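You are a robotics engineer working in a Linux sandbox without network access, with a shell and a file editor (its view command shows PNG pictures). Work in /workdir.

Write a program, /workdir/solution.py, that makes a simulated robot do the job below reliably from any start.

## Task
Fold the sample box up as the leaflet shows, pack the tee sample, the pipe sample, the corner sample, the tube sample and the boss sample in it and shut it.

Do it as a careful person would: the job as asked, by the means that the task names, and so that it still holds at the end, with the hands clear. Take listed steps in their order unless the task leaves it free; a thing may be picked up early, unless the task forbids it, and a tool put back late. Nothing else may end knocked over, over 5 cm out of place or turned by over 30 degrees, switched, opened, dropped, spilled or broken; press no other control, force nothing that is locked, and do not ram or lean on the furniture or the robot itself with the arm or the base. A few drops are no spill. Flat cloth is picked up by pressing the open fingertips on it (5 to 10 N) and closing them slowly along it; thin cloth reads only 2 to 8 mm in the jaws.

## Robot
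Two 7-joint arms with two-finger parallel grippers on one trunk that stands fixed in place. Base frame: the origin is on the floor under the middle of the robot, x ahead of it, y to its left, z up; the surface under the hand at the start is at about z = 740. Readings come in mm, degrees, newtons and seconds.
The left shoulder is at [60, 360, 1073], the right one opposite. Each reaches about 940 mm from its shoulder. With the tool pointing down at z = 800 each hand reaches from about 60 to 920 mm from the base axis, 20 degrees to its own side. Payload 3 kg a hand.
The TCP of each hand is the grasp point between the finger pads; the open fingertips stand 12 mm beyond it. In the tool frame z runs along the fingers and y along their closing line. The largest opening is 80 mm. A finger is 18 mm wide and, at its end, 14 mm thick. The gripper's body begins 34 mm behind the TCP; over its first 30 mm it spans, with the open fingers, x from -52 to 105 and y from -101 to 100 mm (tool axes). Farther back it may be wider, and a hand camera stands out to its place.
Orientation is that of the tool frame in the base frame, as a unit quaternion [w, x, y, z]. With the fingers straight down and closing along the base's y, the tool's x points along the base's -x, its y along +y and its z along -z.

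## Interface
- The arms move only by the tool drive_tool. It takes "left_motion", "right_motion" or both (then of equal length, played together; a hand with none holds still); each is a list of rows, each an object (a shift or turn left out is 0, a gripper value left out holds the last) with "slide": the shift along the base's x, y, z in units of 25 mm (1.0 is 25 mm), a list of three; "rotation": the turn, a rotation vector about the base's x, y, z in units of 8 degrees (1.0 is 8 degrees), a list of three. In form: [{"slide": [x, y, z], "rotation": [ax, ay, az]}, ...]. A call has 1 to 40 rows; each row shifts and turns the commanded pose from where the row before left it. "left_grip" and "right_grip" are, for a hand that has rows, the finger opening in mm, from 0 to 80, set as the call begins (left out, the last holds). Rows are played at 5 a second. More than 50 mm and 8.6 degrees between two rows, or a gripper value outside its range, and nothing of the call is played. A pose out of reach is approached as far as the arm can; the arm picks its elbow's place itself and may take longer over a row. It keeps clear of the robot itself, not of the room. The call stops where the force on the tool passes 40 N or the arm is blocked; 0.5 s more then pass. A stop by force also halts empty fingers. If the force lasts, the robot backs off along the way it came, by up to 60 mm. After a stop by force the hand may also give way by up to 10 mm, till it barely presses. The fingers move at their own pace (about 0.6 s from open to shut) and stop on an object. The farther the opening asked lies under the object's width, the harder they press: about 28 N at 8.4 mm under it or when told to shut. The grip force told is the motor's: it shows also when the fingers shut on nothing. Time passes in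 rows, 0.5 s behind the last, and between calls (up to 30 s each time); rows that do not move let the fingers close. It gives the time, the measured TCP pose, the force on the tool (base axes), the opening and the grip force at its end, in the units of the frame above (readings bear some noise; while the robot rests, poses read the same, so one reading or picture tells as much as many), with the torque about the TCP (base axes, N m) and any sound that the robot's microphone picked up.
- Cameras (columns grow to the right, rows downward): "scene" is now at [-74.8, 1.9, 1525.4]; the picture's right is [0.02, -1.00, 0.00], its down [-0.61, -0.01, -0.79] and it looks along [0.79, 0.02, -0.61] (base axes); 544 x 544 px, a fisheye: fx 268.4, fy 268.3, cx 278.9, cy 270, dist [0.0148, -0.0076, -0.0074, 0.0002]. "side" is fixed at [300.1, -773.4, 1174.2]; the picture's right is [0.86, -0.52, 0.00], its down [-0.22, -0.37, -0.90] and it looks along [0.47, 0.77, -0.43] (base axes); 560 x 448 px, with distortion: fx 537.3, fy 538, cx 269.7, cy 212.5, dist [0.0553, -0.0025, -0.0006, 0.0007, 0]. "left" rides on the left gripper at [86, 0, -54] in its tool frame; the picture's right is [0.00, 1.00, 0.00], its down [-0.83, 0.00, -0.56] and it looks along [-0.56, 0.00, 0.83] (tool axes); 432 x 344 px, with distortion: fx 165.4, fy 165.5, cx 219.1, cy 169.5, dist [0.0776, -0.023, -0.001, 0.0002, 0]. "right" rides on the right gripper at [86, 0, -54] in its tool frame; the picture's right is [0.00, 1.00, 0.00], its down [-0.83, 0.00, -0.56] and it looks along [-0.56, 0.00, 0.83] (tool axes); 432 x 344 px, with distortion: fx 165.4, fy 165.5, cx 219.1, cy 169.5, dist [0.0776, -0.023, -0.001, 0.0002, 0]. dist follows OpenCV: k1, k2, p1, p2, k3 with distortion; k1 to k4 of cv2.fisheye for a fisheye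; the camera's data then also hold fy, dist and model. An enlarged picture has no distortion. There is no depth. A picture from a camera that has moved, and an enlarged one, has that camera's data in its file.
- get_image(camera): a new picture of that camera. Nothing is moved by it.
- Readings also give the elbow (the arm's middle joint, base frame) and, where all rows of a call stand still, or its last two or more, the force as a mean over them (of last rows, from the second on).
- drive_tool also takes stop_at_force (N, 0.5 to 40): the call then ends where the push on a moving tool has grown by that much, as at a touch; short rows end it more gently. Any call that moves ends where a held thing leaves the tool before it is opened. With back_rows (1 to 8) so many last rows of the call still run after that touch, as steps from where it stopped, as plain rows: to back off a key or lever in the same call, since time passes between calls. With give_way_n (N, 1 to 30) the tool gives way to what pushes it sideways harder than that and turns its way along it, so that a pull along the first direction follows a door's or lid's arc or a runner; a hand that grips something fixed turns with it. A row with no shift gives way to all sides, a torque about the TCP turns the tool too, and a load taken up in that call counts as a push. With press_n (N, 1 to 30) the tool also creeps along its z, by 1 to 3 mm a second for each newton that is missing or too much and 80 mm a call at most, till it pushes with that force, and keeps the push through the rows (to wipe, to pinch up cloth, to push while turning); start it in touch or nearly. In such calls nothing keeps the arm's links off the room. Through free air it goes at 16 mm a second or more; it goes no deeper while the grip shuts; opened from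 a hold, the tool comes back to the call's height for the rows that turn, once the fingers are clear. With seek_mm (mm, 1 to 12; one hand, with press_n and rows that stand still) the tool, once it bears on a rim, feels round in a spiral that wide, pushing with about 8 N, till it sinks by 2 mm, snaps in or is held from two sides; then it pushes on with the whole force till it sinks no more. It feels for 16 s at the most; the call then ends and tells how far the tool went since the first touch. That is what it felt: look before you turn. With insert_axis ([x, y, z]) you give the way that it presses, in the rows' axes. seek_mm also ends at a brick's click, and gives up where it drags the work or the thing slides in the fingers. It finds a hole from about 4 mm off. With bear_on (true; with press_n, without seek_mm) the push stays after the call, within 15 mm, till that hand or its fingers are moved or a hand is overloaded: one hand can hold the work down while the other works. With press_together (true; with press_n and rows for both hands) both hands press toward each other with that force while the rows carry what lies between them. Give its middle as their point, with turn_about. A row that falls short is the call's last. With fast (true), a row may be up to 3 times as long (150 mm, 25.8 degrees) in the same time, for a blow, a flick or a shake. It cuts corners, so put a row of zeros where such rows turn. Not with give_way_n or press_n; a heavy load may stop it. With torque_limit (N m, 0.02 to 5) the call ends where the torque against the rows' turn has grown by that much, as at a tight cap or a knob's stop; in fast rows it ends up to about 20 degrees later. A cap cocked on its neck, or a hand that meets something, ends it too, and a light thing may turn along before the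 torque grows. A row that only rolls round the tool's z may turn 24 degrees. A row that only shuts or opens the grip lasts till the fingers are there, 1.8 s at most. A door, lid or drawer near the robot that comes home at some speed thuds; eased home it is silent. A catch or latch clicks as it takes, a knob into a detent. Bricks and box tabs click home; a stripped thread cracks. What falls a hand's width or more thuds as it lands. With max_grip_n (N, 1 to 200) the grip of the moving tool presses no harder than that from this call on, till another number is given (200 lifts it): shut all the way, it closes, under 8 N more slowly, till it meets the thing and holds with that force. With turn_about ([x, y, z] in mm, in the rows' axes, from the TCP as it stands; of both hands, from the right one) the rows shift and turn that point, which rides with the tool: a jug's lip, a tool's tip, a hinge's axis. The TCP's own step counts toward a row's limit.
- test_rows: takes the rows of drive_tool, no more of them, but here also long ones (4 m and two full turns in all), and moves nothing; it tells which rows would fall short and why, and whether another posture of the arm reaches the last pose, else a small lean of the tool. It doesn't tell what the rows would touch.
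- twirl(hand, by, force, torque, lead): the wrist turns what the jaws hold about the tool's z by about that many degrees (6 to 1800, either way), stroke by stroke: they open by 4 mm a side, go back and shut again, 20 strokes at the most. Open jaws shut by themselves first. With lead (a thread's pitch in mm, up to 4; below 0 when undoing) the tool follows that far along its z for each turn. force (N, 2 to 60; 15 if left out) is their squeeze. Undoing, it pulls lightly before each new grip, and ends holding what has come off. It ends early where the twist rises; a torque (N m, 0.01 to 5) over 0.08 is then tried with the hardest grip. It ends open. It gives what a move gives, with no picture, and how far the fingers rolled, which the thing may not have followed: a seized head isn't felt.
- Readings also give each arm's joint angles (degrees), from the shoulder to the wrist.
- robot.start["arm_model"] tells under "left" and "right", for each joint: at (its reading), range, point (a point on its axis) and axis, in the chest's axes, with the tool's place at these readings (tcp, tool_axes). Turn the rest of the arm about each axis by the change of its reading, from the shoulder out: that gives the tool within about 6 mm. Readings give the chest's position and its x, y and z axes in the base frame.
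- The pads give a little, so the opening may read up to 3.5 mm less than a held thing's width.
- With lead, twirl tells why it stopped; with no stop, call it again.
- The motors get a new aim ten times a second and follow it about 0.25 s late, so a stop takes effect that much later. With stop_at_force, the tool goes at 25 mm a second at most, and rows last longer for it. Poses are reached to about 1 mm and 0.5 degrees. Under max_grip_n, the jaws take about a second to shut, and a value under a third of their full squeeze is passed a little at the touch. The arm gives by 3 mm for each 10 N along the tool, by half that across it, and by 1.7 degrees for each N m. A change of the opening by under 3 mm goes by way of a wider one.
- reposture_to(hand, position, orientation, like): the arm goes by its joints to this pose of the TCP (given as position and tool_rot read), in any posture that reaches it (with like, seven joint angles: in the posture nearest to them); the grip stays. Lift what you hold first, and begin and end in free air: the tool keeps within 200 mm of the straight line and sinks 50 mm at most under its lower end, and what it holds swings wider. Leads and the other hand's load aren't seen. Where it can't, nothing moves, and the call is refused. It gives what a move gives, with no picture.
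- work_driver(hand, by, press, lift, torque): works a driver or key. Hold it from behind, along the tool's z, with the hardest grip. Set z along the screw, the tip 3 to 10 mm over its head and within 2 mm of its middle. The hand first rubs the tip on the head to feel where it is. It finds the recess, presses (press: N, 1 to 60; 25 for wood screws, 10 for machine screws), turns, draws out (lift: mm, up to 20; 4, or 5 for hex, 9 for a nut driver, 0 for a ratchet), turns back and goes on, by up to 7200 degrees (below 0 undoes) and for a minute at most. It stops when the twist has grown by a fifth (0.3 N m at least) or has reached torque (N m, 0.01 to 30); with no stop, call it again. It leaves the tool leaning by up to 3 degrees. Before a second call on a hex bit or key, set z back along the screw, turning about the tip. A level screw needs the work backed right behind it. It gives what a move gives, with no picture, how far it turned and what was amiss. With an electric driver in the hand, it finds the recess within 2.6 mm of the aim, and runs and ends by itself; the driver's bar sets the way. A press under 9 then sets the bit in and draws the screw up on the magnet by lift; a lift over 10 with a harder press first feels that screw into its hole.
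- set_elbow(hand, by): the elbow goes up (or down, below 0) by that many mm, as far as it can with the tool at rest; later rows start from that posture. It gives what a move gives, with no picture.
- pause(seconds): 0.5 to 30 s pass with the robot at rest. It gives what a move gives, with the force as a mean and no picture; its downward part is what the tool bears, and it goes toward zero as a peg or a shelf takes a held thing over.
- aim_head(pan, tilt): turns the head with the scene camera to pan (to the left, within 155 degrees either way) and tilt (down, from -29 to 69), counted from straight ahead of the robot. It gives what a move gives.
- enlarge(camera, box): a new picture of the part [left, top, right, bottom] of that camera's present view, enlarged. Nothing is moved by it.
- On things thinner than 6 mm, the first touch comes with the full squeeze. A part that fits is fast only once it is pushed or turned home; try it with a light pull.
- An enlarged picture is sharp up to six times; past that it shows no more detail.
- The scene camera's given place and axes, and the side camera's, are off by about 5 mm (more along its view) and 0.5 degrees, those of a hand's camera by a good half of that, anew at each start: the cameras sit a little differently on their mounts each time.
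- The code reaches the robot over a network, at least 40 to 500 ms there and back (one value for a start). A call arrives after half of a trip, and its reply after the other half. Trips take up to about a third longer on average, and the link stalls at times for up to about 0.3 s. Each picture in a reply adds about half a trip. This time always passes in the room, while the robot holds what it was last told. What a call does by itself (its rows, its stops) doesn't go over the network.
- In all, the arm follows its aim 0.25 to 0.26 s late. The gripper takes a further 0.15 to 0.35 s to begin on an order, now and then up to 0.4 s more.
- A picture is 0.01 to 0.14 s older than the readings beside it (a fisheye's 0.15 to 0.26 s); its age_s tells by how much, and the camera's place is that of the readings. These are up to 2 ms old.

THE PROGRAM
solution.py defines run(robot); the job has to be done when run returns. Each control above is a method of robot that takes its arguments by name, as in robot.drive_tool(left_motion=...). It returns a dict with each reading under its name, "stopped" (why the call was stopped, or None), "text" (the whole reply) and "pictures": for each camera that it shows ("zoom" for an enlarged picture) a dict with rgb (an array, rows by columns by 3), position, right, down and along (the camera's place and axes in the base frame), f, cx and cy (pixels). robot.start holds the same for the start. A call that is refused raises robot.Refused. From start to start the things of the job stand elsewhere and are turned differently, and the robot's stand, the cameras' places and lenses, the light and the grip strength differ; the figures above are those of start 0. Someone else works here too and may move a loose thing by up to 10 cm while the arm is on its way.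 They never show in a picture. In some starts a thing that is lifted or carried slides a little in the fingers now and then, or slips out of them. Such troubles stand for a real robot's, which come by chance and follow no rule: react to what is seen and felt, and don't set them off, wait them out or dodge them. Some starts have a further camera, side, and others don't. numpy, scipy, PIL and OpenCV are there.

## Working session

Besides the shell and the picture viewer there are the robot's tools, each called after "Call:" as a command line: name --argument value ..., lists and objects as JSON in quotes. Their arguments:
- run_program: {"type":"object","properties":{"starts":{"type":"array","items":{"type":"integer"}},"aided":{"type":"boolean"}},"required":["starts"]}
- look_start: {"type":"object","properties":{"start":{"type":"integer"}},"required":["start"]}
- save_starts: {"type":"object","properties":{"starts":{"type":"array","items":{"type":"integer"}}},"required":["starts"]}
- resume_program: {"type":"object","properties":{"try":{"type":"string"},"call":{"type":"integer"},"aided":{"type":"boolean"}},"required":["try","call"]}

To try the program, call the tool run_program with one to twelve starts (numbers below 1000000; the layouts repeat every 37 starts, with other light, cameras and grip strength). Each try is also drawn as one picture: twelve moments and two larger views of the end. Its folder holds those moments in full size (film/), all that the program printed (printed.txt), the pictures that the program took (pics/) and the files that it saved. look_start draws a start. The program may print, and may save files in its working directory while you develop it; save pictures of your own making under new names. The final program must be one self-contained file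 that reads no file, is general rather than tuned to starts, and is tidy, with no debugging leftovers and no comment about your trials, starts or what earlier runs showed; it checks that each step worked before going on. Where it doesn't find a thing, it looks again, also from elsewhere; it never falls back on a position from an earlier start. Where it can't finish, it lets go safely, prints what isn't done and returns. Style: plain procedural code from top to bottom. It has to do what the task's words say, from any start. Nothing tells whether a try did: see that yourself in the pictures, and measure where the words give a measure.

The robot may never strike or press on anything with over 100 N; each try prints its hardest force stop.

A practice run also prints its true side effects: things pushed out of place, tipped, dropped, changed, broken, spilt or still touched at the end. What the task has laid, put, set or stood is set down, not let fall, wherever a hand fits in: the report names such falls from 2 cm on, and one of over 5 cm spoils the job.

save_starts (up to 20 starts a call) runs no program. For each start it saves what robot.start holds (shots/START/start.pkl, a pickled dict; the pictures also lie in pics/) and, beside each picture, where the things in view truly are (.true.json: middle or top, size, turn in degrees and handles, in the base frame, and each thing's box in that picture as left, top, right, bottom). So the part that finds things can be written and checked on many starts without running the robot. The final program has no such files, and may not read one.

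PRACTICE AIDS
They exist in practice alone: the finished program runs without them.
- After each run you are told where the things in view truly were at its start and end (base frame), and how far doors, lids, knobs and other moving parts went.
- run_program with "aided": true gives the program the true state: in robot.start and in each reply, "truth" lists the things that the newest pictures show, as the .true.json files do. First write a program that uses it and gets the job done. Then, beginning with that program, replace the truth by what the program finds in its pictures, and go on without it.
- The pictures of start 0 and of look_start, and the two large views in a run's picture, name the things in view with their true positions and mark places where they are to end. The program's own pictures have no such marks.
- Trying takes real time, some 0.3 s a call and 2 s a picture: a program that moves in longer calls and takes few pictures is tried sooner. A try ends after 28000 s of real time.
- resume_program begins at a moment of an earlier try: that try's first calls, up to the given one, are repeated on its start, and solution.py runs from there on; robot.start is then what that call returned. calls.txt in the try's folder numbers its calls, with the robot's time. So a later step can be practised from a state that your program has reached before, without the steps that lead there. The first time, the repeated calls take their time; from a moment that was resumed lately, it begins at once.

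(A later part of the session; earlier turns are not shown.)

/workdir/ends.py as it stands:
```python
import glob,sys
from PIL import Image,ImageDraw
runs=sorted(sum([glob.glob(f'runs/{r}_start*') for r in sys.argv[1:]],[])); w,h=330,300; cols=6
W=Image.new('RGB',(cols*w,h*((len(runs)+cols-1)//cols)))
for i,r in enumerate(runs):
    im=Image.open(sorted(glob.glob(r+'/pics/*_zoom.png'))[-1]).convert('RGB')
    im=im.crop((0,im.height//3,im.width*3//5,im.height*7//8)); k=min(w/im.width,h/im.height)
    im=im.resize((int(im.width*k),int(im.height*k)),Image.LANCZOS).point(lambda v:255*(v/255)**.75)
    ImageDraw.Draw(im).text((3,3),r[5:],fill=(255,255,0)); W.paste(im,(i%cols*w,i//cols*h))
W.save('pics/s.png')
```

Call:
run_program --starts '[147,148,149,150,151,152,153,154,155,156,157,158]' --aided false

```text
start 147: the program ran to its end; ended at 1316 s after 536 calls; force stops 0; side effects: none; picture: runs/084_start147/film.png
truly, at the start (base frame, mm): sample box middle [698.0, -105.0, 741.0], turned 174.0 degrees; tee sample middle [646.0, 120.0, 755.0], turned 71.0 degrees; sample box inside top [698.0, -106.0, 743.0], turned 174.0 degrees; pipe sample middle [660.0, 238.0, 755.0], turned 118.0 degrees; corner sample middle [589.0, 200.0, 755.0], turned -128.0 degrees; tube sample middle [652.0, 307.0, 755.0], turned -30.0 degrees; boss sample middle [738.0, 118.0, 754.0], turned -27.0 degrees; sample box right side middle [581.0, -93.0, 741.0], turned to 0.0 degrees (shut 90.0, open 0.0); sample box right back ear middle [571.0, -199.0, 741.0], turned to 0.0 degrees (shut 90.0, open 0.0); sample box back wall middle [687.0, -211.0, 741.0], turned to -0.0 degrees (shut 90.0, open 0.0); sample box right front ear middle [592.0, 14.0,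 741.0], turned to -0.0 degrees (shut 90.0, open 0.0); sample box right lid wing middle [571.0, -306.0, 741.0], turned to 0.0 degrees (shut 90.0, open 0.0); sample box front wall middle [709.0, 2.0, 741.0], turned to -0.0 degrees (shut 90.0, open 0.0); sample box lid middle [677.0, -313.0, 741.0], turned to 0.0 degrees (shut 90.0, open 0.0); sample box wall top middle [711.0, 31.0, 741.0], turned to -0.0 degrees (shut 90.0, open 0.0); sample box inner wall middle [714.0, 59.0, 741.0], turned to -0.0 degrees (shut 90.0, open 0.0)
truly, at the end (base frame, mm): sample box middle [605.0, 23.0, 741.0], turned -180.0 degrees; tee sample middle [551.0, 51.0, 758.0], turned 90.0 degrees; sample box inside top [605.0, 21.0, 743.0], turned -180.0 degrees; pipe sample middle [633.0, -9.0, 758.0], turned 51.0 degrees; corner sample middle [640.0, 51.0, 758.0], turned -90.0 degrees; tube sample middle [573.0, -9.0, 758.0], turned -89.0 degrees; boss sample middle [599.0, 50.0, 757.0], turned -2.0 degrees
truly, parts that move: sample box right side turns from 90 (shut) to 0 (open) degrees: 0 at the start, 0 to 142.6 on the way, 89.3 at the end; sample box right back ear turns from 90 (shut) to 0 (open) degrees: 0 at the start, -17.6 to 155.2 on the way, 89.7 at the end; sample box back wall turns from 90 (shut) to 0 (open) degrees: -0 at the start, -1.2 to 90.5 on the way, 87.6 at the end; sample box right front ear turns from 90 (shut) to 0 (open) degrees: -0 at the start, -17.7 to 155.8 on the way, 89.6 at the end; sample box right lid wing turns from 90 (shut) to 0 (open) degrees: 0 at the start, 0 to 157 on the way, 90.5 at the end; sample box front wall turns from 90 (shut) to 0 (open) degrees: -0 at the start, -0.4 to 90.8 on the way, 89.5 at the end; sample box lid turns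 from 90 (shut) to 0 (open) degrees: 0 at the start, -3.2 to 93 on the way, 93 at the end; sample box wall top turns from 90 (shut) to 0 (open) degrees: -0 at the start, -0.2 to 96.8 on the way, 80.3 at the end
The box is folded, packed and shut.

start 148: the program ran to its end; ended at 1213 s after 514 calls; force stops 0; side effects: none; picture: runs/084_start148/film.png
truly, at the start (base frame, mm): sample box middle [706.0, -93.0, 741.0], turned 170.0 degrees; tee sample middle [576.0, 105.0, 755.0], turned -93.0 degrees; sample box inside top [706.0, -94.0, 743.0], turned 170.0 degrees; pipe sample middle [629.0, 189.0, 755.0], turned -41.0 degrees; corner sample middle [736.0, 311.0, 755.0], turned -138.0 degrees; tube sample middle [831.0, 137.0, 755.0], turned 88.0 degrees; boss sample middle [748.0, 145.0, 754.0], turned 169.0 degrees; sample box back wall middle [688.0, -198.0, 741.0], turned to -0.0 degrees (shut 90.0, open 0.0); sample box right back ear middle [573.0, -178.0, 741.0], turned to 0.0 degrees (shut 90.0, open 0.0); sample box lid middle [671.0, -299.0, 741.0], turned to 0.0 degrees (shut 90.0, open 0.0); sample box right lid wing middle [565.0, -284.0, 741.0], turned to 0.0 degrees (shut 90.0, open 0.0); sample box left back ear middle [804.0, -217.0, 741.0], turned to 0.0 degrees (shut 90.0, open 0.0); sample box right side middle [590.0, -73.0, 741.0], turned to 0.0 degrees (shut 90.0, open 0.0); sample box left lid wing middle [776.0, -320.0, 741.0], turned to 0.0 degrees (shut 90.0, open 0.0); sample box right front ear middle [608.0, 33.0, 741.0], turned to -0.0 degrees (shut 90.0, open 0.0); sample box left side middle [821.0, -112.0, 741.0], turned to 0.0 degrees (shut 90.0, open 0.0)
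truly, at the end (base frame, mm): sample box middle [605.0, 21.0, 741.0], turned -180.0 degrees; tee sample middle [552.0, 46.0, 758.0], turned -90.0 degrees; sample box inside top [605.0, 20.0, 743.0], turned -180.0 degrees; pipe sample middle [634.0, -12.0, 758.0], turned -119.0 degrees; corner sample middle [640.0, 49.0, 758.0], turned -90.0 degrees; tube sample middle [572.0, -12.0, 758.0], turned 90.0 degrees; boss sample middle [599.0, 47.0, 757.0], turned 180.0 degrees
truly, parts that move: sample box back wall turns from 90 (shut) to 0 (open) degrees: -0 at the start, -0.9 to 90.5 on the way, 87.5 at the end; sample box right back ear turns from 90 (shut) to 0 (open) degrees: 0 at the start, -14.7 to 155 on the way, 89.7 at the end; sample box lid turns from 90 (shut) to 0 (open) degrees: 0 at the start, -1.7 to 92.4 on the way, 92.4 at the end; sample box right lid wing turns from 90 (shut) to 0 (open) degrees: 0 at the start, 0 to 161.2 on the way, 93.1 at the end; sample box left back ear turns from 90 (shut) to 0 (open) degrees: 0 at the start, -22.1 to 154.8 on the way, 89.5 at the end; sample box right side turns from 90 (shut) to 0 (open) degrees: 0 at the start, 0 to 141.7 on the way, 89.3 at the end; sample box left lid wing turns from 90 (shut) to 0 (open) degrees: 0 at the start, 0 to 163 on the way, 89.9 at the end; sample box right front ear turns from 90 (shut) to 0 (open) degrees: -0 at the start, -14.7 to 155.2 on the way, 89.6 at the end
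making room: the left jaws read 0.0 mm
The box is folded, packed and shut.

start 149: the program ran to its end; ended at 1226 s after 554 calls; force stops 0; side effects: none; picture: runs/084_start149/film.png
truly, at the start (base frame, mm): sample box middle [530.0, -255.0, 741.0], turned -150.0 degrees; tee sample middle [543.0, 31.0, 755.0], turned 95.0 degrees; sample box inside top [530.0, -257.0, 743.0], turned -150.0 degrees; pipe sample middle [542.0, 239.0, 755.0], turned -90.0 degrees; corner sample middle [421.0, 83.0, 755.0], turned 9.0 degrees; tube sample middle [744.0, -72.0, 755.0], turned -19.0 degrees; boss sample middle [622.0, 95.0, 754.0], turned 119.0 degrees; sample box front wall middle [476.0, -162.0, 741.0], turned to -0.0 degrees (shut 90.0, open 0.0); sample box right side middle [428.0, -313.0, 741.0], turned to 0.0 degrees (shut 90.0, open 0.0); sample box wall top middle [462.0, -137.0, 741.0], turned to -0.0 degrees (shut 90.0, open 0.0); sample box right front ear middle [375.0, -220.0, 741.0], turned to -0.0 degrees (shut 90.0, open 0.0); sample box inner wall middle [448.0, -112.0, 741.0], turned to -0.0 degrees (shut 90.0, open 0.0); sample box back wall middle [583.0, -348.0, 741.0], turned to -0.0 degrees (shut 90.0, open 0.0); sample box left side middle [631.0, -197.0, 741.0], turned to 0.0 degrees (shut 90.0, open 0.0); sample box right back ear middle [481.0, -406.0, 741.0], turned to 0.0 degrees (shut 90.0, open 0.0); sample box left front ear middle [578.0, -104.0, 741.0], turned to -0.0 degrees (shut 90.0, open 0.0)
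truly, at the end (base frame, mm): sample box middle [457.0, 23.0, 741.0], turned -179.0 degrees; tee sample middle [403.0, 50.0, 758.0], turned 90.0 degrees; sample box inside top [457.0, 21.0, 743.0], turned -179.0 degrees; pipe sample middle [486.0, -8.0, 758.0], turned -108.0 degrees; corner sample middle [518.0, 53.0, 758.0], turned 91.0 degrees; tube sample middle [423.0, -5.0, 758.0], turned 91.0 degrees; boss sample middle [450.0, 52.0, 757.0], turned -179.0 degrees
truly, parts that move: sample box front wall turns from 90 (shut) to 0 (open) degrees: -0 at the start, -0 to 90.7 on the way, 89.5 at the end; sample box right side turns from 90 (shut) to 0 (open) degrees: 0 at the start, 0 to 141 on the way, 89.2 at the end; sample box wall top turns from 90 (shut) to 0 (open) degrees: -0 at the start, -0.1 to 97.6 on the way, 81.6 at the end; sample box right front ear turns from 90 (shut) to 0 (open) degrees: -0 at the start, -13.4 to 155.4 on the way, 89.6 at the end; sample box inner wall turns from 90 (shut) to 0 (open) degrees: -0 at the start, -0 to 108.9 on the way, 97.5 at the end; sample box back wall turns from 90 (shut) to 0 (open) degrees: -0 at the start, -1.9 to 90.5 on the way, 87.5 at the end; sample box left side turns from 90 (shut) to 0 (open) degrees: 0 at the start, 0 to 144 on the way, 90.1 at the end; sample box right back ear turns from 90 (shut) to 0 (open) degrees: 0 at the start, -13.4 to 154.7 on the way, 89.4 at the end
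making room: stopped in row 12 (left hand): the held thing left the tool; the commanded pose is now the measured one
making room: the left jaws read 0.2 mm
making room: stopped in row 9 (left hand): the held thing left the tool; the commanded pose is now the measured one
The box is folded, packed and shut.

start 150: the program ran to its end; ended at 1296 s after 489 calls; force stops 1, the hardest at 40 N; side effects: none; picture: runs/084_start150/film.png
truly, at the start (base frame, mm): sample box middle [638.0, -90.0, 741.0], turned -173.0 degrees; tee sample middle [695.0, 250.0, 755.0], turned 92.0 degrees; sample box inside top [638.0, -91.0, 743.0], turned -173.0 degrees; pipe sample middle [737.0, 113.0, 755.0], turned -80.0 degrees; corner sample middle [636.0, 353.0, 755.0], turned -105.0 degrees; tube sample middle [458.0, 249.0, 755.0], turned 82.0 degrees; boss sample middle [535.0, 204.0, 754.0], turned 155.0 degrees; sample box right back ear middle [535.0, -210.0, 741.0], turned to 0.0 degrees (shut 90.0, open 0.0); sample box right side middle [522.0, -104.0, 741.0], turned to 0.0 degrees (shut 90.0, open 0.0); sample box back wall middle [651.0, -196.0, 741.0], turned to -0.0 degrees (shut 90.0, open 0.0); sample box right lid wing middle [558.0, -314.0, 741.0], turned to 0.0 degrees (shut 90.0, open 0.0); sample box right front ear middle [508.0, 3.0, 741.0], turned to -0.0 degrees (shut 90.0, open 0.0); sample box lid middle [664.0, -297.0, 741.0], turned to 0.0 degrees (shut 90.0, open 0.0); sample box front wall middle [624.0, 17.0, 741.0], turned to -0.0 degrees (shut 90.0, open 0.0); sample box wall top middle [621.0, 46.0, 741.0], turned to -0.0 degrees (shut 90.0, open 0.0); sample box left back ear middle [767.0, -181.0, 741.0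], turned to 0.0 degrees (shut 90.0, open 0.0)
truly, at the end (base frame, mm): sample box middle [500.0, 24.0, 741.0], turned 180.0 degrees; tee sample middle [448.0, 52.0, 758.0], turned 90.0 degrees; sample box inside top [500.0, 22.0, 743.0], turned 180.0 degrees; pipe sample middle [530.0, -8.0, 758.0], turned -101.0 degrees; corner sample middle [537.0, 51.0, 758.0], turned -90.0 degrees; tube sample middle [468.0, -5.0, 758.0], turned 90.0 degrees; boss sample middle [494.0, 53.0, 757.0], turned 180.0 degrees
truly, parts that move: sample box right back ear turns from 90 (shut) to 0 (open) degrees: 0 at the start, -21.1 to 155.9 on the way, 89.6 at the end; sample box right side turns from 90 (shut) to 0 (open) degrees: 0 at the start, 0 to 143.8 on the way, 89.2 at the end; sample box back wall turns from 90 (shut) to 0 (open) degrees: -0 at the start, -2.4 to 90.5 on the way, 87.5 at the end; sample box right lid wing turns from 90 (shut) to 0 (open) degrees: 0 at the start, 0 to 158.4 on the way, 91.3 at the end; sample box right front ear turns from 90 (shut) to 0 (open) degrees: -0 at the start, -21.1 to 155.4 on the way, 89.6 at the end; sample box lid turns from 90 (shut) to 0 (open) degrees: 0 at the start, -1.3 to 92.3 on the way, 92.3 at the end; sample box front wall turns from 90 (shut) to 0 (open) degrees: -0 at the start, -1.4 to 90.9 on the way, 89.5 at the end; sample box wall top turns from 90 (shut) to 0 (open) degrees: -0 at the start, -0.1 to 96.9 on the way, 81.3 at the end
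The box is folded, packed and shut.

start 151: the program ran to its end; ended at 1146 s after 505 calls; force stops 0; side effects: none; picture: runs/084_start151/film.png
truly, at the start (base frame, mm): sample box middle [625.0, -304.0, 741.0], turned -179.0 degrees; tee sample middle [511.0, 68.0, 755.0], turned -11.0 degrees; sample box inside top [625.0, -306.0, 743.0], turned -179.0 degrees; pipe sample middle [721.0, 168.0, 755.0], turned -43.0 degrees; corner sample middle [592.0, 18.0, 755.0], turned -5.0 degrees; tube sample middle [435.0, 1.0, 755.0], turned -98.0 degrees; boss sample middle [642.0, 137.0, 754.0], turned -4.0 degrees; sample box right front ear middle [507.0, -199.0, 741.0], turned to -0.0 degrees (shut 90.0, open 0.0); sample box right side middle [508.0, -306.0, 741.0], turned to 0.0 degrees (shut 90.0, open 0.0); sample box front wall middle [624.0, -197.0, 741.0], turned to -0.0 degrees (shut 90.0, open 0.0); sample box right back ear middle [510.0, -413.0, 741.0], turned to 0.0 degrees (shut 90.0, open 0.0); sample box wall top middle [623.0, -168.0, 741.0], turned to -0.0 degrees (shut 90.0, open 0.0); sample box inner wall middle [623.0, -140.0, 741.0], turned to -0.0 degrees (shut 90.0, open 0.0); sample box back wall middle [627.0, -412.0, 741.0], turned to -0.0 degrees (shut 90.0, open 0.0); sample box left front ear middle [741.0, -195.0, 741.0], turned to -0.0 degrees (shut 90.0, open 0.0); sample box left side middle [743.0, -302.0, 741.0], turned to 0.0 degrees (shut 90.0, open 0.0)
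truly, at the end (base frame, mm): sample box middle [503.0, 19.0, 741.0], turned -180.0 degrees; tee sample middle [452.0, 53.0, 758.0], turned 90.0 degrees; sample box inside top [503.0, 17.0, 743.0], turned -180.0 degrees; pipe sample middle [533.0, -12.0, 758.0], turned -41.0 degrees; corner sample middle [569.0, 46.0, 758.0], turned 91.0 degrees; tube sample middle [473.0, -13.0, 758.0], turned -90.0 degrees; boss sample middle [499.0, 51.0, 757.0], turned 0.0 degrees
truly, parts that move: sample box right front ear turns from 90 (shut) to 0 (open) degrees: -0 at the start, -20.5 to 154.8 on the way, 89.6 at the end; sample box right side turns from 90 (shut) to 0 (open) degrees: 0 at the start, 0 to 143.6 on the way, 89.2 at the end; sample box front wall turns from 90 (shut) to 0 (open) degrees: -0 at the start, -1.3 to 90.7 on the way, 89.5 at the end; sample box right back ear turns from 90 (shut) to 0 (open) degrees: 0 at the start, -20.5 to 155 on the way, 89.6 at the end; sample box wall top turns from 90 (shut) to 0 (open) degrees: -0 at the start, -0.2 to 97.9 on the way, 81.4 at the end; sample box inner wall turns from 90 (shut) to 0 (open) degrees: -0 at the start, -0 to 109.3 on the way, 97.7 at the end; sample box back wall turns from 90 (shut) to 0 (open) degrees: -0 at the start, -0.4 to 90.5 on the way, 87.5 at the end; sample box left front ear turns from 90 (shut) to 0 (open) degrees: -0 at the start, -15.6 to 155.1 on the way, 89.6 at the end
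The box is folded, packed and shut.

start 152: the program ran to its end; ended at 1273 s after 520 calls; force stops 1, the hardest at 40 N; side effects: none; picture: runs/084_start152/film.png
truly, at the start (base frame, mm): sample box middle [579.0, -86.0, 741.0], turned -168.0 degrees; tee sample middle [595.0, 139.0, 755.0], turned -89.0 degrees; sample box inside top [580.0, -87.0, 743.0], turned -168.0 degrees; pipe sample middle [737.0, 60.0, 755.0], turned 162.0 degrees; corner sample middle [826.0, 79.0, 755.0], turned 135.0 degrees; tube sample middle [678.0, 182.0, 755.0], turned -99.0 degrees; boss sample middle [563.0, 221.0, 754.0], turned 105.0 degrees; sample box back wall middle [601.0, -191.0, 741.0], turned to -0.0 degrees (shut 90.0, open 0.0); sample box left back ear middle [716.0, -167.0, 741.0], turned to 0.0 degrees (shut 90.0, open 0.0); sample box lid middle [622.0, -291.0, 741.0], turned to 0.0 degrees (shut 90.0, open 0.0); sample box right back ear middle [487.0, -214.0, 741.0], turned to 0.0 degrees (shut 90.0, open 0.0); sample box left lid wing middle [727.0, -272.0, 741.0], turned to 0.0 degrees (shut 90.0, open 0.0); sample box left side middle [694.0, -62.0, 741.0], turned to 0.0 degrees (shut 90.0, open 0.0); sample box right lid wing middle [518.0, -316.0, 741.0], turned to 0.0 degrees (shut 90.0, open 0.0); sample box right side middle [465.0, -110.0, 741.0], turned to 0.0 degrees (shut 90.0, open 0.0); sample box lid flap middle [642.0, -386.0, 741.0], turned to 0.0 degrees (shut 90.0, open 0.0)
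truly, at the end (base frame, mm): sample box middle [503.0, 18.0, 741.0], turned -180.0 degrees; tee sample middle [451.0, 49.0, 758.0], turned -90.0 degrees; sample box inside top [503.0, 16.0, 743.0], turned -180.0 degrees; pipe sample middle [533.0, -11.0, 758.0], turned -141.0 degrees; corner sample middle [566.0, 47.0, 758.0], turned 91.0 degrees; tube sample middle [470.0, -13.0, 758.0], turned -90.0 degrees; boss sample middle [497.0, 48.0, 757.0], turned 90.0 degrees
truly, parts that move: sample box back wall turns from 90 (shut) to 0 (open) degrees: -0 at the start, -1.5 to 90.5 on the way, 87.5 at the end; sample box left back ear turns from 90 (shut) to 0 (open) degrees: 0 at the start, -19 to 155.2 on the way, 89.5 at the end; sample box lid turns from 90 (shut) to 0 (open) degrees: 0 at the start, -3.4 to 92.8 on the way, 92.8 at the end; sample box right back ear turns from 90 (shut) to 0 (open) degrees: 0 at the start, -17.3 to 155.4 on the way, 89.6 at the end; sample box left lid wing turns from 90 (shut) to 0 (open) degrees: 0 at the start, 0 to 164.4 on the way, 90.4 at the end; sample box left side turns from 90 (shut) to 0 (open) degrees: 0 at the start, 0 to 143.1 on the way, 89.9 at the end; sample box right lid wing turns from 90 (shut) to 0 (open) degrees: 0 at the start, 0 to 158.6 on the way, 91.4 at the end; sample box right side turns from 90 (shut) to 0 (open) degrees: 0 at the start, 0 to 142.5 on the way, 89.3 at the end
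The box is folded, packed and shut.

start 153: the program ran to its end; ended at 1360 s after 513 calls; force stops 0; side effects: none; picture: runs/084_start153/film.png
truly, at the start (base frame, mm): sample box middle [589.0, -162.0, 741.0], turned 149.0 degrees; tee sample middle [466.0, 293.0, 755.0], turned 113.0 degrees; sample box inside top [588.0, -164.0, 743.0], turned 149.0 degrees; pipe sample middle [635.0, 157.0, 755.0], turned -98.0 degrees; corner sample middle [689.0, 85.0, 755.0], turned -143.0 degrees; tube sample middle [441.0, 49.0, 755.0], turned -23.0 degrees; boss sample middle [493.0, 128.0, 754.0], turned -62.0 degrees; sample box front wall middle [644.0, -71.0, 741.0], turned to -0.0 degrees (shut 90.0, open 0.0); sample box back wall middle [533.0, -254.0, 741.0], turned to -0.0 degrees (shut 90.0, open 0.0); sample box right side middle [488.0, -102.0, 741.0], turned to 0.0 degrees (shut 90.0, open 0.0); sample box left side middle [689.0, -223.0, 741.0], turned to 0.0 degrees (shut 90.0, open 0.0); sample box wall top middle [659.0, -46.0, 741.0], turned to -0.0 degrees (shut 90.0, open 0.0); sample box right front ear middle [544.0, -10.0, 741.0], turned to -0.0 degrees (shut 90.0, open 0.0); sample box right back ear middle [433.0, -194.0, 741.0], turned to 0.0 degrees (shut 90.0, open 0.0); sample box left front ear middle [744.0, -131.0, 741.0], turned to -0.0 degrees (shut 90.0, open 0.0); sample box left back ear middle [634.0, -314.0, 741.0], turned to 0.0 degrees (shut 90.0, open 0.0)
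truly, at the end (base frame, mm): sample box middle [503.0, 22.0, 741.0], turned -180.0 degrees; tee sample middle [450.0, 49.0, 758.0], turned 91.0 degrees; sample box inside top [503.0, 20.0, 743.0], turned -180.0 degrees; pipe sample middle [532.0, -7.0, 758.0], turned -7.0 degrees; corner sample middle [539.0, 51.0, 758.0], turned -90.0 degrees; tube sample middle [471.0, -10.0, 758.0], turned 90.0 degrees; boss sample middle [497.0, 49.0, 757.0], turned 0.0 degrees
truly, parts that move: sample box front wall turns from 90 (shut) to 0 (open) degrees: -0 at the start, -0.1 to 90.8 on the way, 89.5 at the end; sample box back wall turns from 90 (shut) to 0 (open) degrees: -0 at the start, -0.5 to 90.5 on the way, 87.5 at the end; sample box right side turns from 90 (shut) to 0 (open) degrees: 0 at the start, 0 to 143.2 on the way, 89.2 at the end; sample box left side turns from 90 (shut) to 0 (open) degrees: 0 at the start, 0 to 143.2 on the way, 90.1 at the end; sample box wall top turns from 90 (shut) to 0 (open) degrees: -0 at the start, -0.2 to 97.1 on the way, 81.3 at the end; sample box right front ear turns from 90 (shut) to 0 (open) degrees: -0 at the start, -19.5 to 154.5 on the way, 89.6 at the end; sample box right back ear turns from 90 (shut) to 0 (open) degrees: 0 at the start, -19.4 to 153.9 on the way, 89.4 at the end; sample box left front ear turns from 90 (shut) to 0 (open) degrees: -0 at the start, -19.2 to 154.6 on the way, 89.6 at the end
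packing the samples: the left jaws read 0.1 mm
The box is folded, packed and shut.

start 154: the program ran to its end; ended at 1136 s after 507 calls; force stops 0; side effects: none; picture: runs/084_start154/film.png
truly, at the start (base frame, mm): sample box middle [601.0, -142.0, 741.0], turned -25.0 degrees; tee sample middle [468.0, 93.0, 755.0], turned 7.0 degrees; sample box inside top [602.0, -141.0, 743.0], turned -25.0 degrees; pipe sample middle [606.0, 371.0, 755.0], turned -121.0 degrees; corner sample middle [540.0, 196.0, 755.0], turned 118.0 degrees; tube sample middle [458.0, 171.0, 755.0], turned -4.0 degrees; boss sample middle [605.0, 212.0, 754.0], turned -172.0 degrees; sample box front wall middle [556.0, -240.0, 741.0], turned to 0.0 degrees (shut 90.0, open 0.0); sample box left side middle [495.0, -93.0, 741.0], turned to 0.0 degrees (shut 90.0, open 0.0); sample box wall top middle [544.0, -266.0, 741.0], turned to -0.0 degrees (shut 90.0, open 0.0); sample box left front ear middle [450.0, -190.0, 741.0], turned to -0.0 degrees (shut 90.0, open 0.0); sample box inner wall middle [531.0, -291.0, 741.0], turned to -0.0 degrees (shut 90.0, open 0.0); sample box back wall middle [647.0, -45.0, 741.0], turned to 0.0 degrees (shut 90.0, open 0.0); sample box right side middle [708.0, -192.0, 741.0], turned to 0.0 degrees (shut 90.0, open 0.0); sample box right front ear middle [662.0, -289.0, 741.0], turned to -0.0 degrees (shut 90.0, open 0.0); sample box left back ear middle [541.0, 4.0, 741.0], turned to 0.0 degrees (shut 90.0, open 0.0)
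truly, at the end (base frame, mm): sample box middle [502.0, 18.0, 741.0], turned -180.0 degrees; tee sample middle [450.0, 47.0, 758.0], turned 90.0 degrees; sample box inside top [502.0, 16.0, 743.0], turned -180.0 degrees; pipe sample middle [534.0, -12.0, 758.0], turned -165.0 degrees; corner sample middle [565.0, 49.0, 758.0], turned 91.0 degrees; tube sample middle [470.0, -14.0, 758.0], turned 90.0 degrees; boss sample middle [498.0, 46.0, 757.0], turned -180.0 degrees
truly, parts that move: sample box front wall turns from 90 (shut) to 0 (open) degrees: 0 at the start, -2.9 to 90.9 on the way, 89.5 at the end; sample box left side turns from 90 (shut) to 0 (open) degrees: 0 at the start, 0 to 143.9 on the way, 90.2 at the end; sample box wall top turns from 90 (shut) to 0 (open) degrees: -0 at the start, -0.2 to 96.3 on the way, 80.1 at the end; sample box left front ear turns from 90 (shut) to 0 (open) degrees: -0 at the start, -21.2 to 154.5 on the way, 89.6 at the end; sample box inner wall turns from 90 (shut) to 0 (open) degrees: -0 at the start, -0 to 109.7 on the way, 99 at the end; sample box back wall turns from 90 (shut) to 0 (open) degrees: 0 at the start, -0.8 to 90.5 on the way, 87.6 at the end; sample box right side turns from 90 (shut) to 0 (open) degrees: 0 at the start, 0 to 143.1 on the way, 89.3 at the end; sample box right front ear turns from 90 (shut) to 0 (open) degrees: -0 at the start, -19.1 to 155.6 on the way, 89.6 at the end
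The box is folded, packed and shut.

start 155: the program ran to its end; ended at 1218 s after 561 calls; force stops 0; side effects: none; picture: runs/084_start155/film.png
truly, at the start (base frame, mm): sample box middle [716.0, -190.0, 741.0], turned 160.0 degrees; tee sample middle [683.0, 40.0, 755.0], turned -8.0 degrees; sample box inside top [715.0, -192.0, 743.0], turned 160.0 degrees; pipe sample middle [817.0, 3.0, 755.0], turned -165.0 degrees; corner sample middle [828.0, 136.0, 755.0], turned 167.0 degrees; tube sample middle [630.0, 150.0, 755.0], turned 68.0 degrees; boss sample middle [741.0, 129.0, 754.0], turned 73.0 degrees; sample box right back ear middle [570.0, -251.0, 741.0], turned to 0.0 degrees (shut 90.0, open 0.0); sample box right side middle [605.0, -151.0, 741.0], turned to 0.0 degrees (shut 90.0, open 0.0); sample box right lid wing middle [544.0, -354.0, 741.0], turned to 0.0 degrees (shut 90.0, open 0.0); sample box back wall middle [680.0, -291.0, 741.0], turned to -0.0 degrees (shut 90.0, open 0.0); sample box lid middle [645.0, -387.0, 741.0], turned to 0.0 degrees (shut 90.0, open 0.0); sample box right front ear middle [642.0, -50.0, 741.0], turned to -0.0 degrees (shut 90.0, open 0.0); sample box front wall middle [752.0, -89.0, 741.0], turned to -0.0 degrees (shut 90.0, open 0.0); sample box lid flap middle [612.0, -479.0, 741.0], turned to 0.0 degrees (shut 90.0, open 0.0); sample box wall top middle [762.0, -62.0, 741.0], turned to -0.0 degrees (shut 90.0, open 0.0)
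truly, at the end (base frame, mm): sample box middle [604.0, 20.0, 741.0], turned -179.0 degrees; tee sample middle [551.0, 49.0, 758.0], turned 91.0 degrees; sample box inside top [604.0, 18.0, 743.0], turned -179.0 degrees; pipe sample middle [633.0, -9.0, 758.0], turned -146.0 degrees; corner sample middle [639.0, 51.0, 758.0], turned -90.0 degrees; tube sample middle [571.0, -10.0, 758.0], turned 91.0 degrees; boss sample middle [597.0, 49.0, 757.0], turned 91.0 degrees
truly, parts that move: sample box right back ear turns from 90 (shut) to 0 (open) degrees: 0 at the start, -14.1 to 154.7 on the way, 89.7 at the end; sample box right side turns from 90 (shut) to 0 (open) degrees: 0 at the start, 0 to 141.4 on the way, 89.3 at the end; sample box right lid wing turns from 90 (shut) to 0 (open) degrees: 0 at the start, 0 to 158.5 on the way, 91.2 at the end; sample box back wall turns from 90 (shut) to 0 (open) degrees: -0 at the start, -2.8 to 90.5 on the way, 87.5 at the end; sample box lid turns from 90 (shut) to 0 (open) degrees: 0 at the start, -1.7 to 92.6 on the way, 92.6 at the end; sample box right front ear turns from 90 (shut) to 0 (open) degrees: -0 at the start, -14.2 to 155 on the way, 89.6 at the end; sample box front wall turns from 90 (shut) to 0 (open) degrees: -0 at the start, -0 to 90.7 on the way, 89.5 at the end; sample box lid flap turns from 90 (shut) to 0 (open) degrees: 0 at the start, 0 to 105 on the way, 87.1 at the end
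making room: the left jaws read 0.0 mm
making room: stopped in row 5 (left hand): the held thing left the tool; the commanded pose is now the measured one
The box is folded, packed and shut.

start 156: the program ran to its end; ended at 1090 s after 491 calls; force stops 1, the hardest at 40 N; side effects: none; picture: runs/084_start156/film.png
truly, at the start (base frame, mm): sample box middle [617.0, -108.0, 741.0], turned -152.0 degrees; tee sample middle [569.0, 293.0, 755.0], turned 105.0 degrees; sample box inside top [617.0, -110.0, 743.0], turned -152.0 degrees; pipe sample middle [870.0, 105.0, 755.0], turned 86.0 degrees; corner sample middle [801.0, 279.0, 755.0], turned 107.0 degrees; tube sample middle [731.0, 193.0, 755.0], turned 90.0 degrees; boss sample middle [598.0, 130.0, 754.0], turned -25.0 degrees; sample box back wall middle [667.0, -203.0, 741.0], turned to -0.0 degrees (shut 90.0, open 0.0); sample box right back ear middle [563.0, -257.0, 741.0], turned to 0.0 degrees (shut 90.0, open 0.0); sample box right side middle [513.0, -163.0, 741.0], turned to 0.0 degrees (shut 90.0, open 0.0); sample box lid middle [714.0, -294.0, 741.0], turned to 0.0 degrees (shut 90.0, open 0.0); sample box left back ear middle [770.0, -148.0, 741.0], turned to 0.0 degrees (shut 90.0, open 0.0); sample box right lid wing middle [621.0, -346.0, 741.0], turned to 0.0 degrees (shut 90.0, open 0.0); sample box left side middle [720.0, -54.0, 741.0], turned to 0.0 degrees (shut 90.0, open 0.0); sample box left lid wing middle [810.0, -247.0, 741.0], turned to 0.0 degrees (shut 90.0, open 0.0); sample box front wall middle [567.0, -13.0, 741.0], turned to -0.0 degrees (shut 90.0, open 0.0)
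truly, at the end (base frame, mm): sample box middle [552.0, 24.0, 741.0], turned 179.0 degrees; tee sample middle [500.0, 54.0, 758.0], turned 88.0 degrees; sample box inside top [552.0, 23.0, 743.0], turned 179.0 degrees; pipe sample middle [581.0, -5.0, 758.0], turned 23.0 degrees; corner sample middle [617.0, 51.0, 758.0], turned 89.0 degrees; tube sample middle [518.0, -4.0, 758.0], turned 89.0 degrees; boss sample middle [547.0, 54.0, 757.0], turned -1.0 degrees
truly, parts that move: sample box back wall turns from 90 (shut) to 0 (open) degrees: -0 at the start, -2.7 to 90.5 on the way, 87.6 at the end; sample box right back ear turns from 90 (shut) to 0 (open) degrees: 0 at the start, -16.2 to 155.1 on the way, 89.6 at the end; sample box right side turns from 90 (shut) to 0 (open) degrees: 0 at the start, 0 to 142.1 on the way, 89.4 at the end; sample box lid turns from 90 (shut) to 0 (open) degrees: 0 at the start, -1.4 to 93.3 on the way, 93.3 at the end; sample box left back ear turns from 90 (shut) to 0 (open) degrees: 0 at the start, -20.1 to 154.9 on the way, 89.5 at the end; sample box right lid wing turns from 90 (shut) to 0 (open) degrees: 0 at the start, 0 to 158.3 on the way, 90.9 at the end; sample box left side turns from 90 (shut) to 0 (open) degrees: 0 at the start, 0 to 143.5 on the way, 90.1 at the end; sample box left lid wing turns from 90 (shut) to 0 (open) degrees: 0 at the start, 0 to 163.4 on the way, 90 at the end
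The box is folded, packed and shut.

start 157: the program ran to its end; ended at 1157 s after 493 calls; force stops 1, the hardest at 40 N; side effects: none; picture: runs/084_start157/film.png
truly, at the start (base frame, mm): sample box middle [545.0, -192.0, 741.0], turned -162.0 degrees; tee sample middle [755.0, 213.0, 755.0], turned -74.0 degrees; sample box inside top [546.0, -193.0, 743.0], turned -162.0 degrees; pipe sample middle [716.0, 53.0, 755.0], turned -126.0 degrees; corner sample middle [483.0, 185.0, 755.0], turned -148.0 degrees; tube sample middle [535.0, 87.0, 755.0], turned 119.0 degrees; boss sample middle [554.0, 163.0, 754.0], turned -125.0 degrees; sample box left side middle [657.0, -155.0, 741.0], turned to 0.0 degrees (shut 90.0, open 0.0); sample box back wall middle [579.0, -293.0, 741.0], turned to -0.0 degrees (shut 90.0, open 0.0); sample box left back ear middle [690.0, -256.0, 741.0], turned to 0.0 degrees (shut 90.0, open 0.0); sample box front wall middle [512.0, -90.0, 741.0], turned to -0.0 degrees (shut 90.0, open 0.0); sample box left front ear middle [623.0, -53.0, 741.0], turned to -0.0 degrees (shut 90.0, open 0.0); sample box right side middle [434.0, -229.0, 741.0], turned to 0.0 degrees (shut 90.0, open 0.0); sample box lid middle [612.0, -390.0, 741.0], turned to 0.0 degrees (shut 90.0, open 0.0); sample box left lid wing middle [714.0, -360.0, 741.0], turned to 0.0 degrees (shut 90.0, open 0.0); sample box wall top middle [503.0, -62.0, 741.0], turned to -0.0 degrees (shut 90.0, open 0.0)
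truly, at the end (base frame, mm): sample box middle [502.0, 22.0, 741.0], turned 180.0 degrees; tee sample middle [450.0, 52.0, 758.0], turned -90.0 degrees; sample box inside top [502.0, 21.0, 743.0], turned 180.0 degrees; pipe sample middle [532.0, -9.0, 758.0], turned -126.0 degrees; corner sample middle [539.0, 49.0, 758.0], turned -90.0 degrees; tube sample middle [469.0, -9.0, 758.0], turned 90.0 degrees; boss sample middle [498.0, 48.0, 757.0], turned -91.0 degrees
truly, parts that move: sample box left side turns from 90 (shut) to 0 (open) degrees: 0 at the start, 0 to 143.6 on the way, 90 at the end; sample box back wall turns from 90 (shut) to 0 (open) degrees: -0 at the start, -2.5 to 90.5 on the way, 87.4 at the end; sample box left back ear turns from 90 (shut) to 0 (open) degrees: 0 at the start, -20.5 to 154.9 on the way, 89.5 at the end; sample box front wall turns from 90 (shut) to 0 (open) degrees: -0 at the start, -0 to 90.7 on the way, 89.5 at the end; sample box left front ear turns from 90 (shut) to 0 (open) degrees: -0 at the start, -20.5 to 154.6 on the way, 89.6 at the end; sample box right side turns from 90 (shut) to 0 (open) degrees: 0 at the start, 0 to 142.5 on the way, 89.2 at the end; sample box lid turns from 90 (shut) to 0 (open) degrees: 0 at the start, -0.8 to 91.7 on the way, 91.7 at the end; sample box left lid wing turns from 90 (shut) to 0 (open) degrees: 0 at the start, 0 to 163.7 on the way, 89.7 at the end
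The box is folded, packed and shut.

start 158: the program ran to its end; ended at 1197 s after 503 calls; force stops 0; side effects: none; picture: runs/084_start158/film.png
truly, at the start (base frame, mm): sample box middle [580.0, -180.0, 741.0], turned -178.0 degrees; tee sample middle [473.0, 100.0, 755.0], turned 21.0 degrees; sample box inside top [580.0, -182.0, 743.0], turned -178.0 degrees; pipe sample middle [426.0, 270.0, 755.0], turned 73.0 degrees; corner sample middle [703.0, 52.0, 755.0], turned 73.0 degrees; tube sample middle [616.0, 116.0, 755.0], turned -82.0 degrees; boss sample middle [539.0, 154.0, 754.0], turned 12.0 degrees; sample box back wall middle [584.0, -287.0, 741.0], turned to -0.0 degrees (shut 90.0, open 0.0); sample box left back ear middle [701.0, -282.0, 741.0], turned to 0.0 degrees (shut 90.0, open 0.0); sample box left side middle [697.0, -175.0, 741.0], turned to 0.0 degrees (shut 90.0, open 0.0); sample box right back ear middle [468.0, -292.0, 741.0], turned to 0.0 degrees (shut 90.0, open 0.0); sample box right side middle [463.0, -185.0, 741.0], turned to 0.0 degrees (shut 90.0, open 0.0); sample box lid middle [589.0, -389.0, 741.0], turned to 0.0 degrees (shut 90.0, open 0.0); sample box front wall middle [575.0, -73.0, 741.0], turned to -0.0 degrees (shut 90.0, open 0.0); sample box left lid wing middle [696.0, -388.0, 741.0], turned to 0.0 degrees (shut 90.0, open 0.0); sample box right lid wing middle [482.0, -397.0, 741.0], turned to 0.0 degrees (shut 90.0, open 0.0)
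truly, at the end (base frame, mm): sample box middle [451.0, 22.0, 741.0], turned -180.0 degrees; tee sample middle [398.0, 50.0, 758.0], turned 90.0 degrees; sample box inside top [452.0, 20.0, 743.0], turned -180.0 degrees; pipe sample middle [480.0, -7.0, 758.0], turned 164.0 degrees; corner sample middle [514.0, 52.0, 758.0], turned 91.0 degrees; tube sample middle [419.0, -9.0, 758.0], turned -90.0 degrees; boss sample middle [445.0, 52.0, 757.0], turned 0.0 degrees
truly, parts that move: sample box back wall turns from 90 (shut) to 0 (open) degrees: -0 at the start, -0.9 to 90.5 on the way, 87.5 at the end; sample box left back ear turns from 90 (shut) to 0 (open) degrees: 0 at the start, -23 to 154.7 on the way, 89.5 at the end; sample box left side turns from 90 (shut) to 0 (open) degrees: 0 at the start, 0 to 144.6 on the way, 90.2 at the end; sample box right back ear turns from 90 (shut) to 0 (open) degrees: 0 at the start, -17.4 to 155.5 on the way, 89.6 at the end; sample box right side turns from 90 (shut) to 0 (open) degrees: 0 at the start, 0 to 142.5 on the way, 89.3 at the end; sample box lid turns from 90 (shut) to 0 (open) degrees: 0 at the start, -3.5 to 92.8 on the way, 92.8 at the end; sample box front wall turns from 90 (shut) to 0 (open) degrees: -0 at the start, -0.5 to 90.7 on the way, 89.5 at the end; sample box left lid wing turns from 90 (shut) to 0 (open) degrees: 0 at the start, 0 to 164.5 on the way, 90.3 at the end
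making room: the left jaws read 0.0 mm
packing the samples: stopped in row 10 (left hand): the held thing left the tool; the commanded pose is now the measured one
The box is folded, packed and shut.
```

```bash
cd /workdir && python3 ends.py 084 && cp pics/s.png pics/ends_084.png
```

```text
(no output)
```

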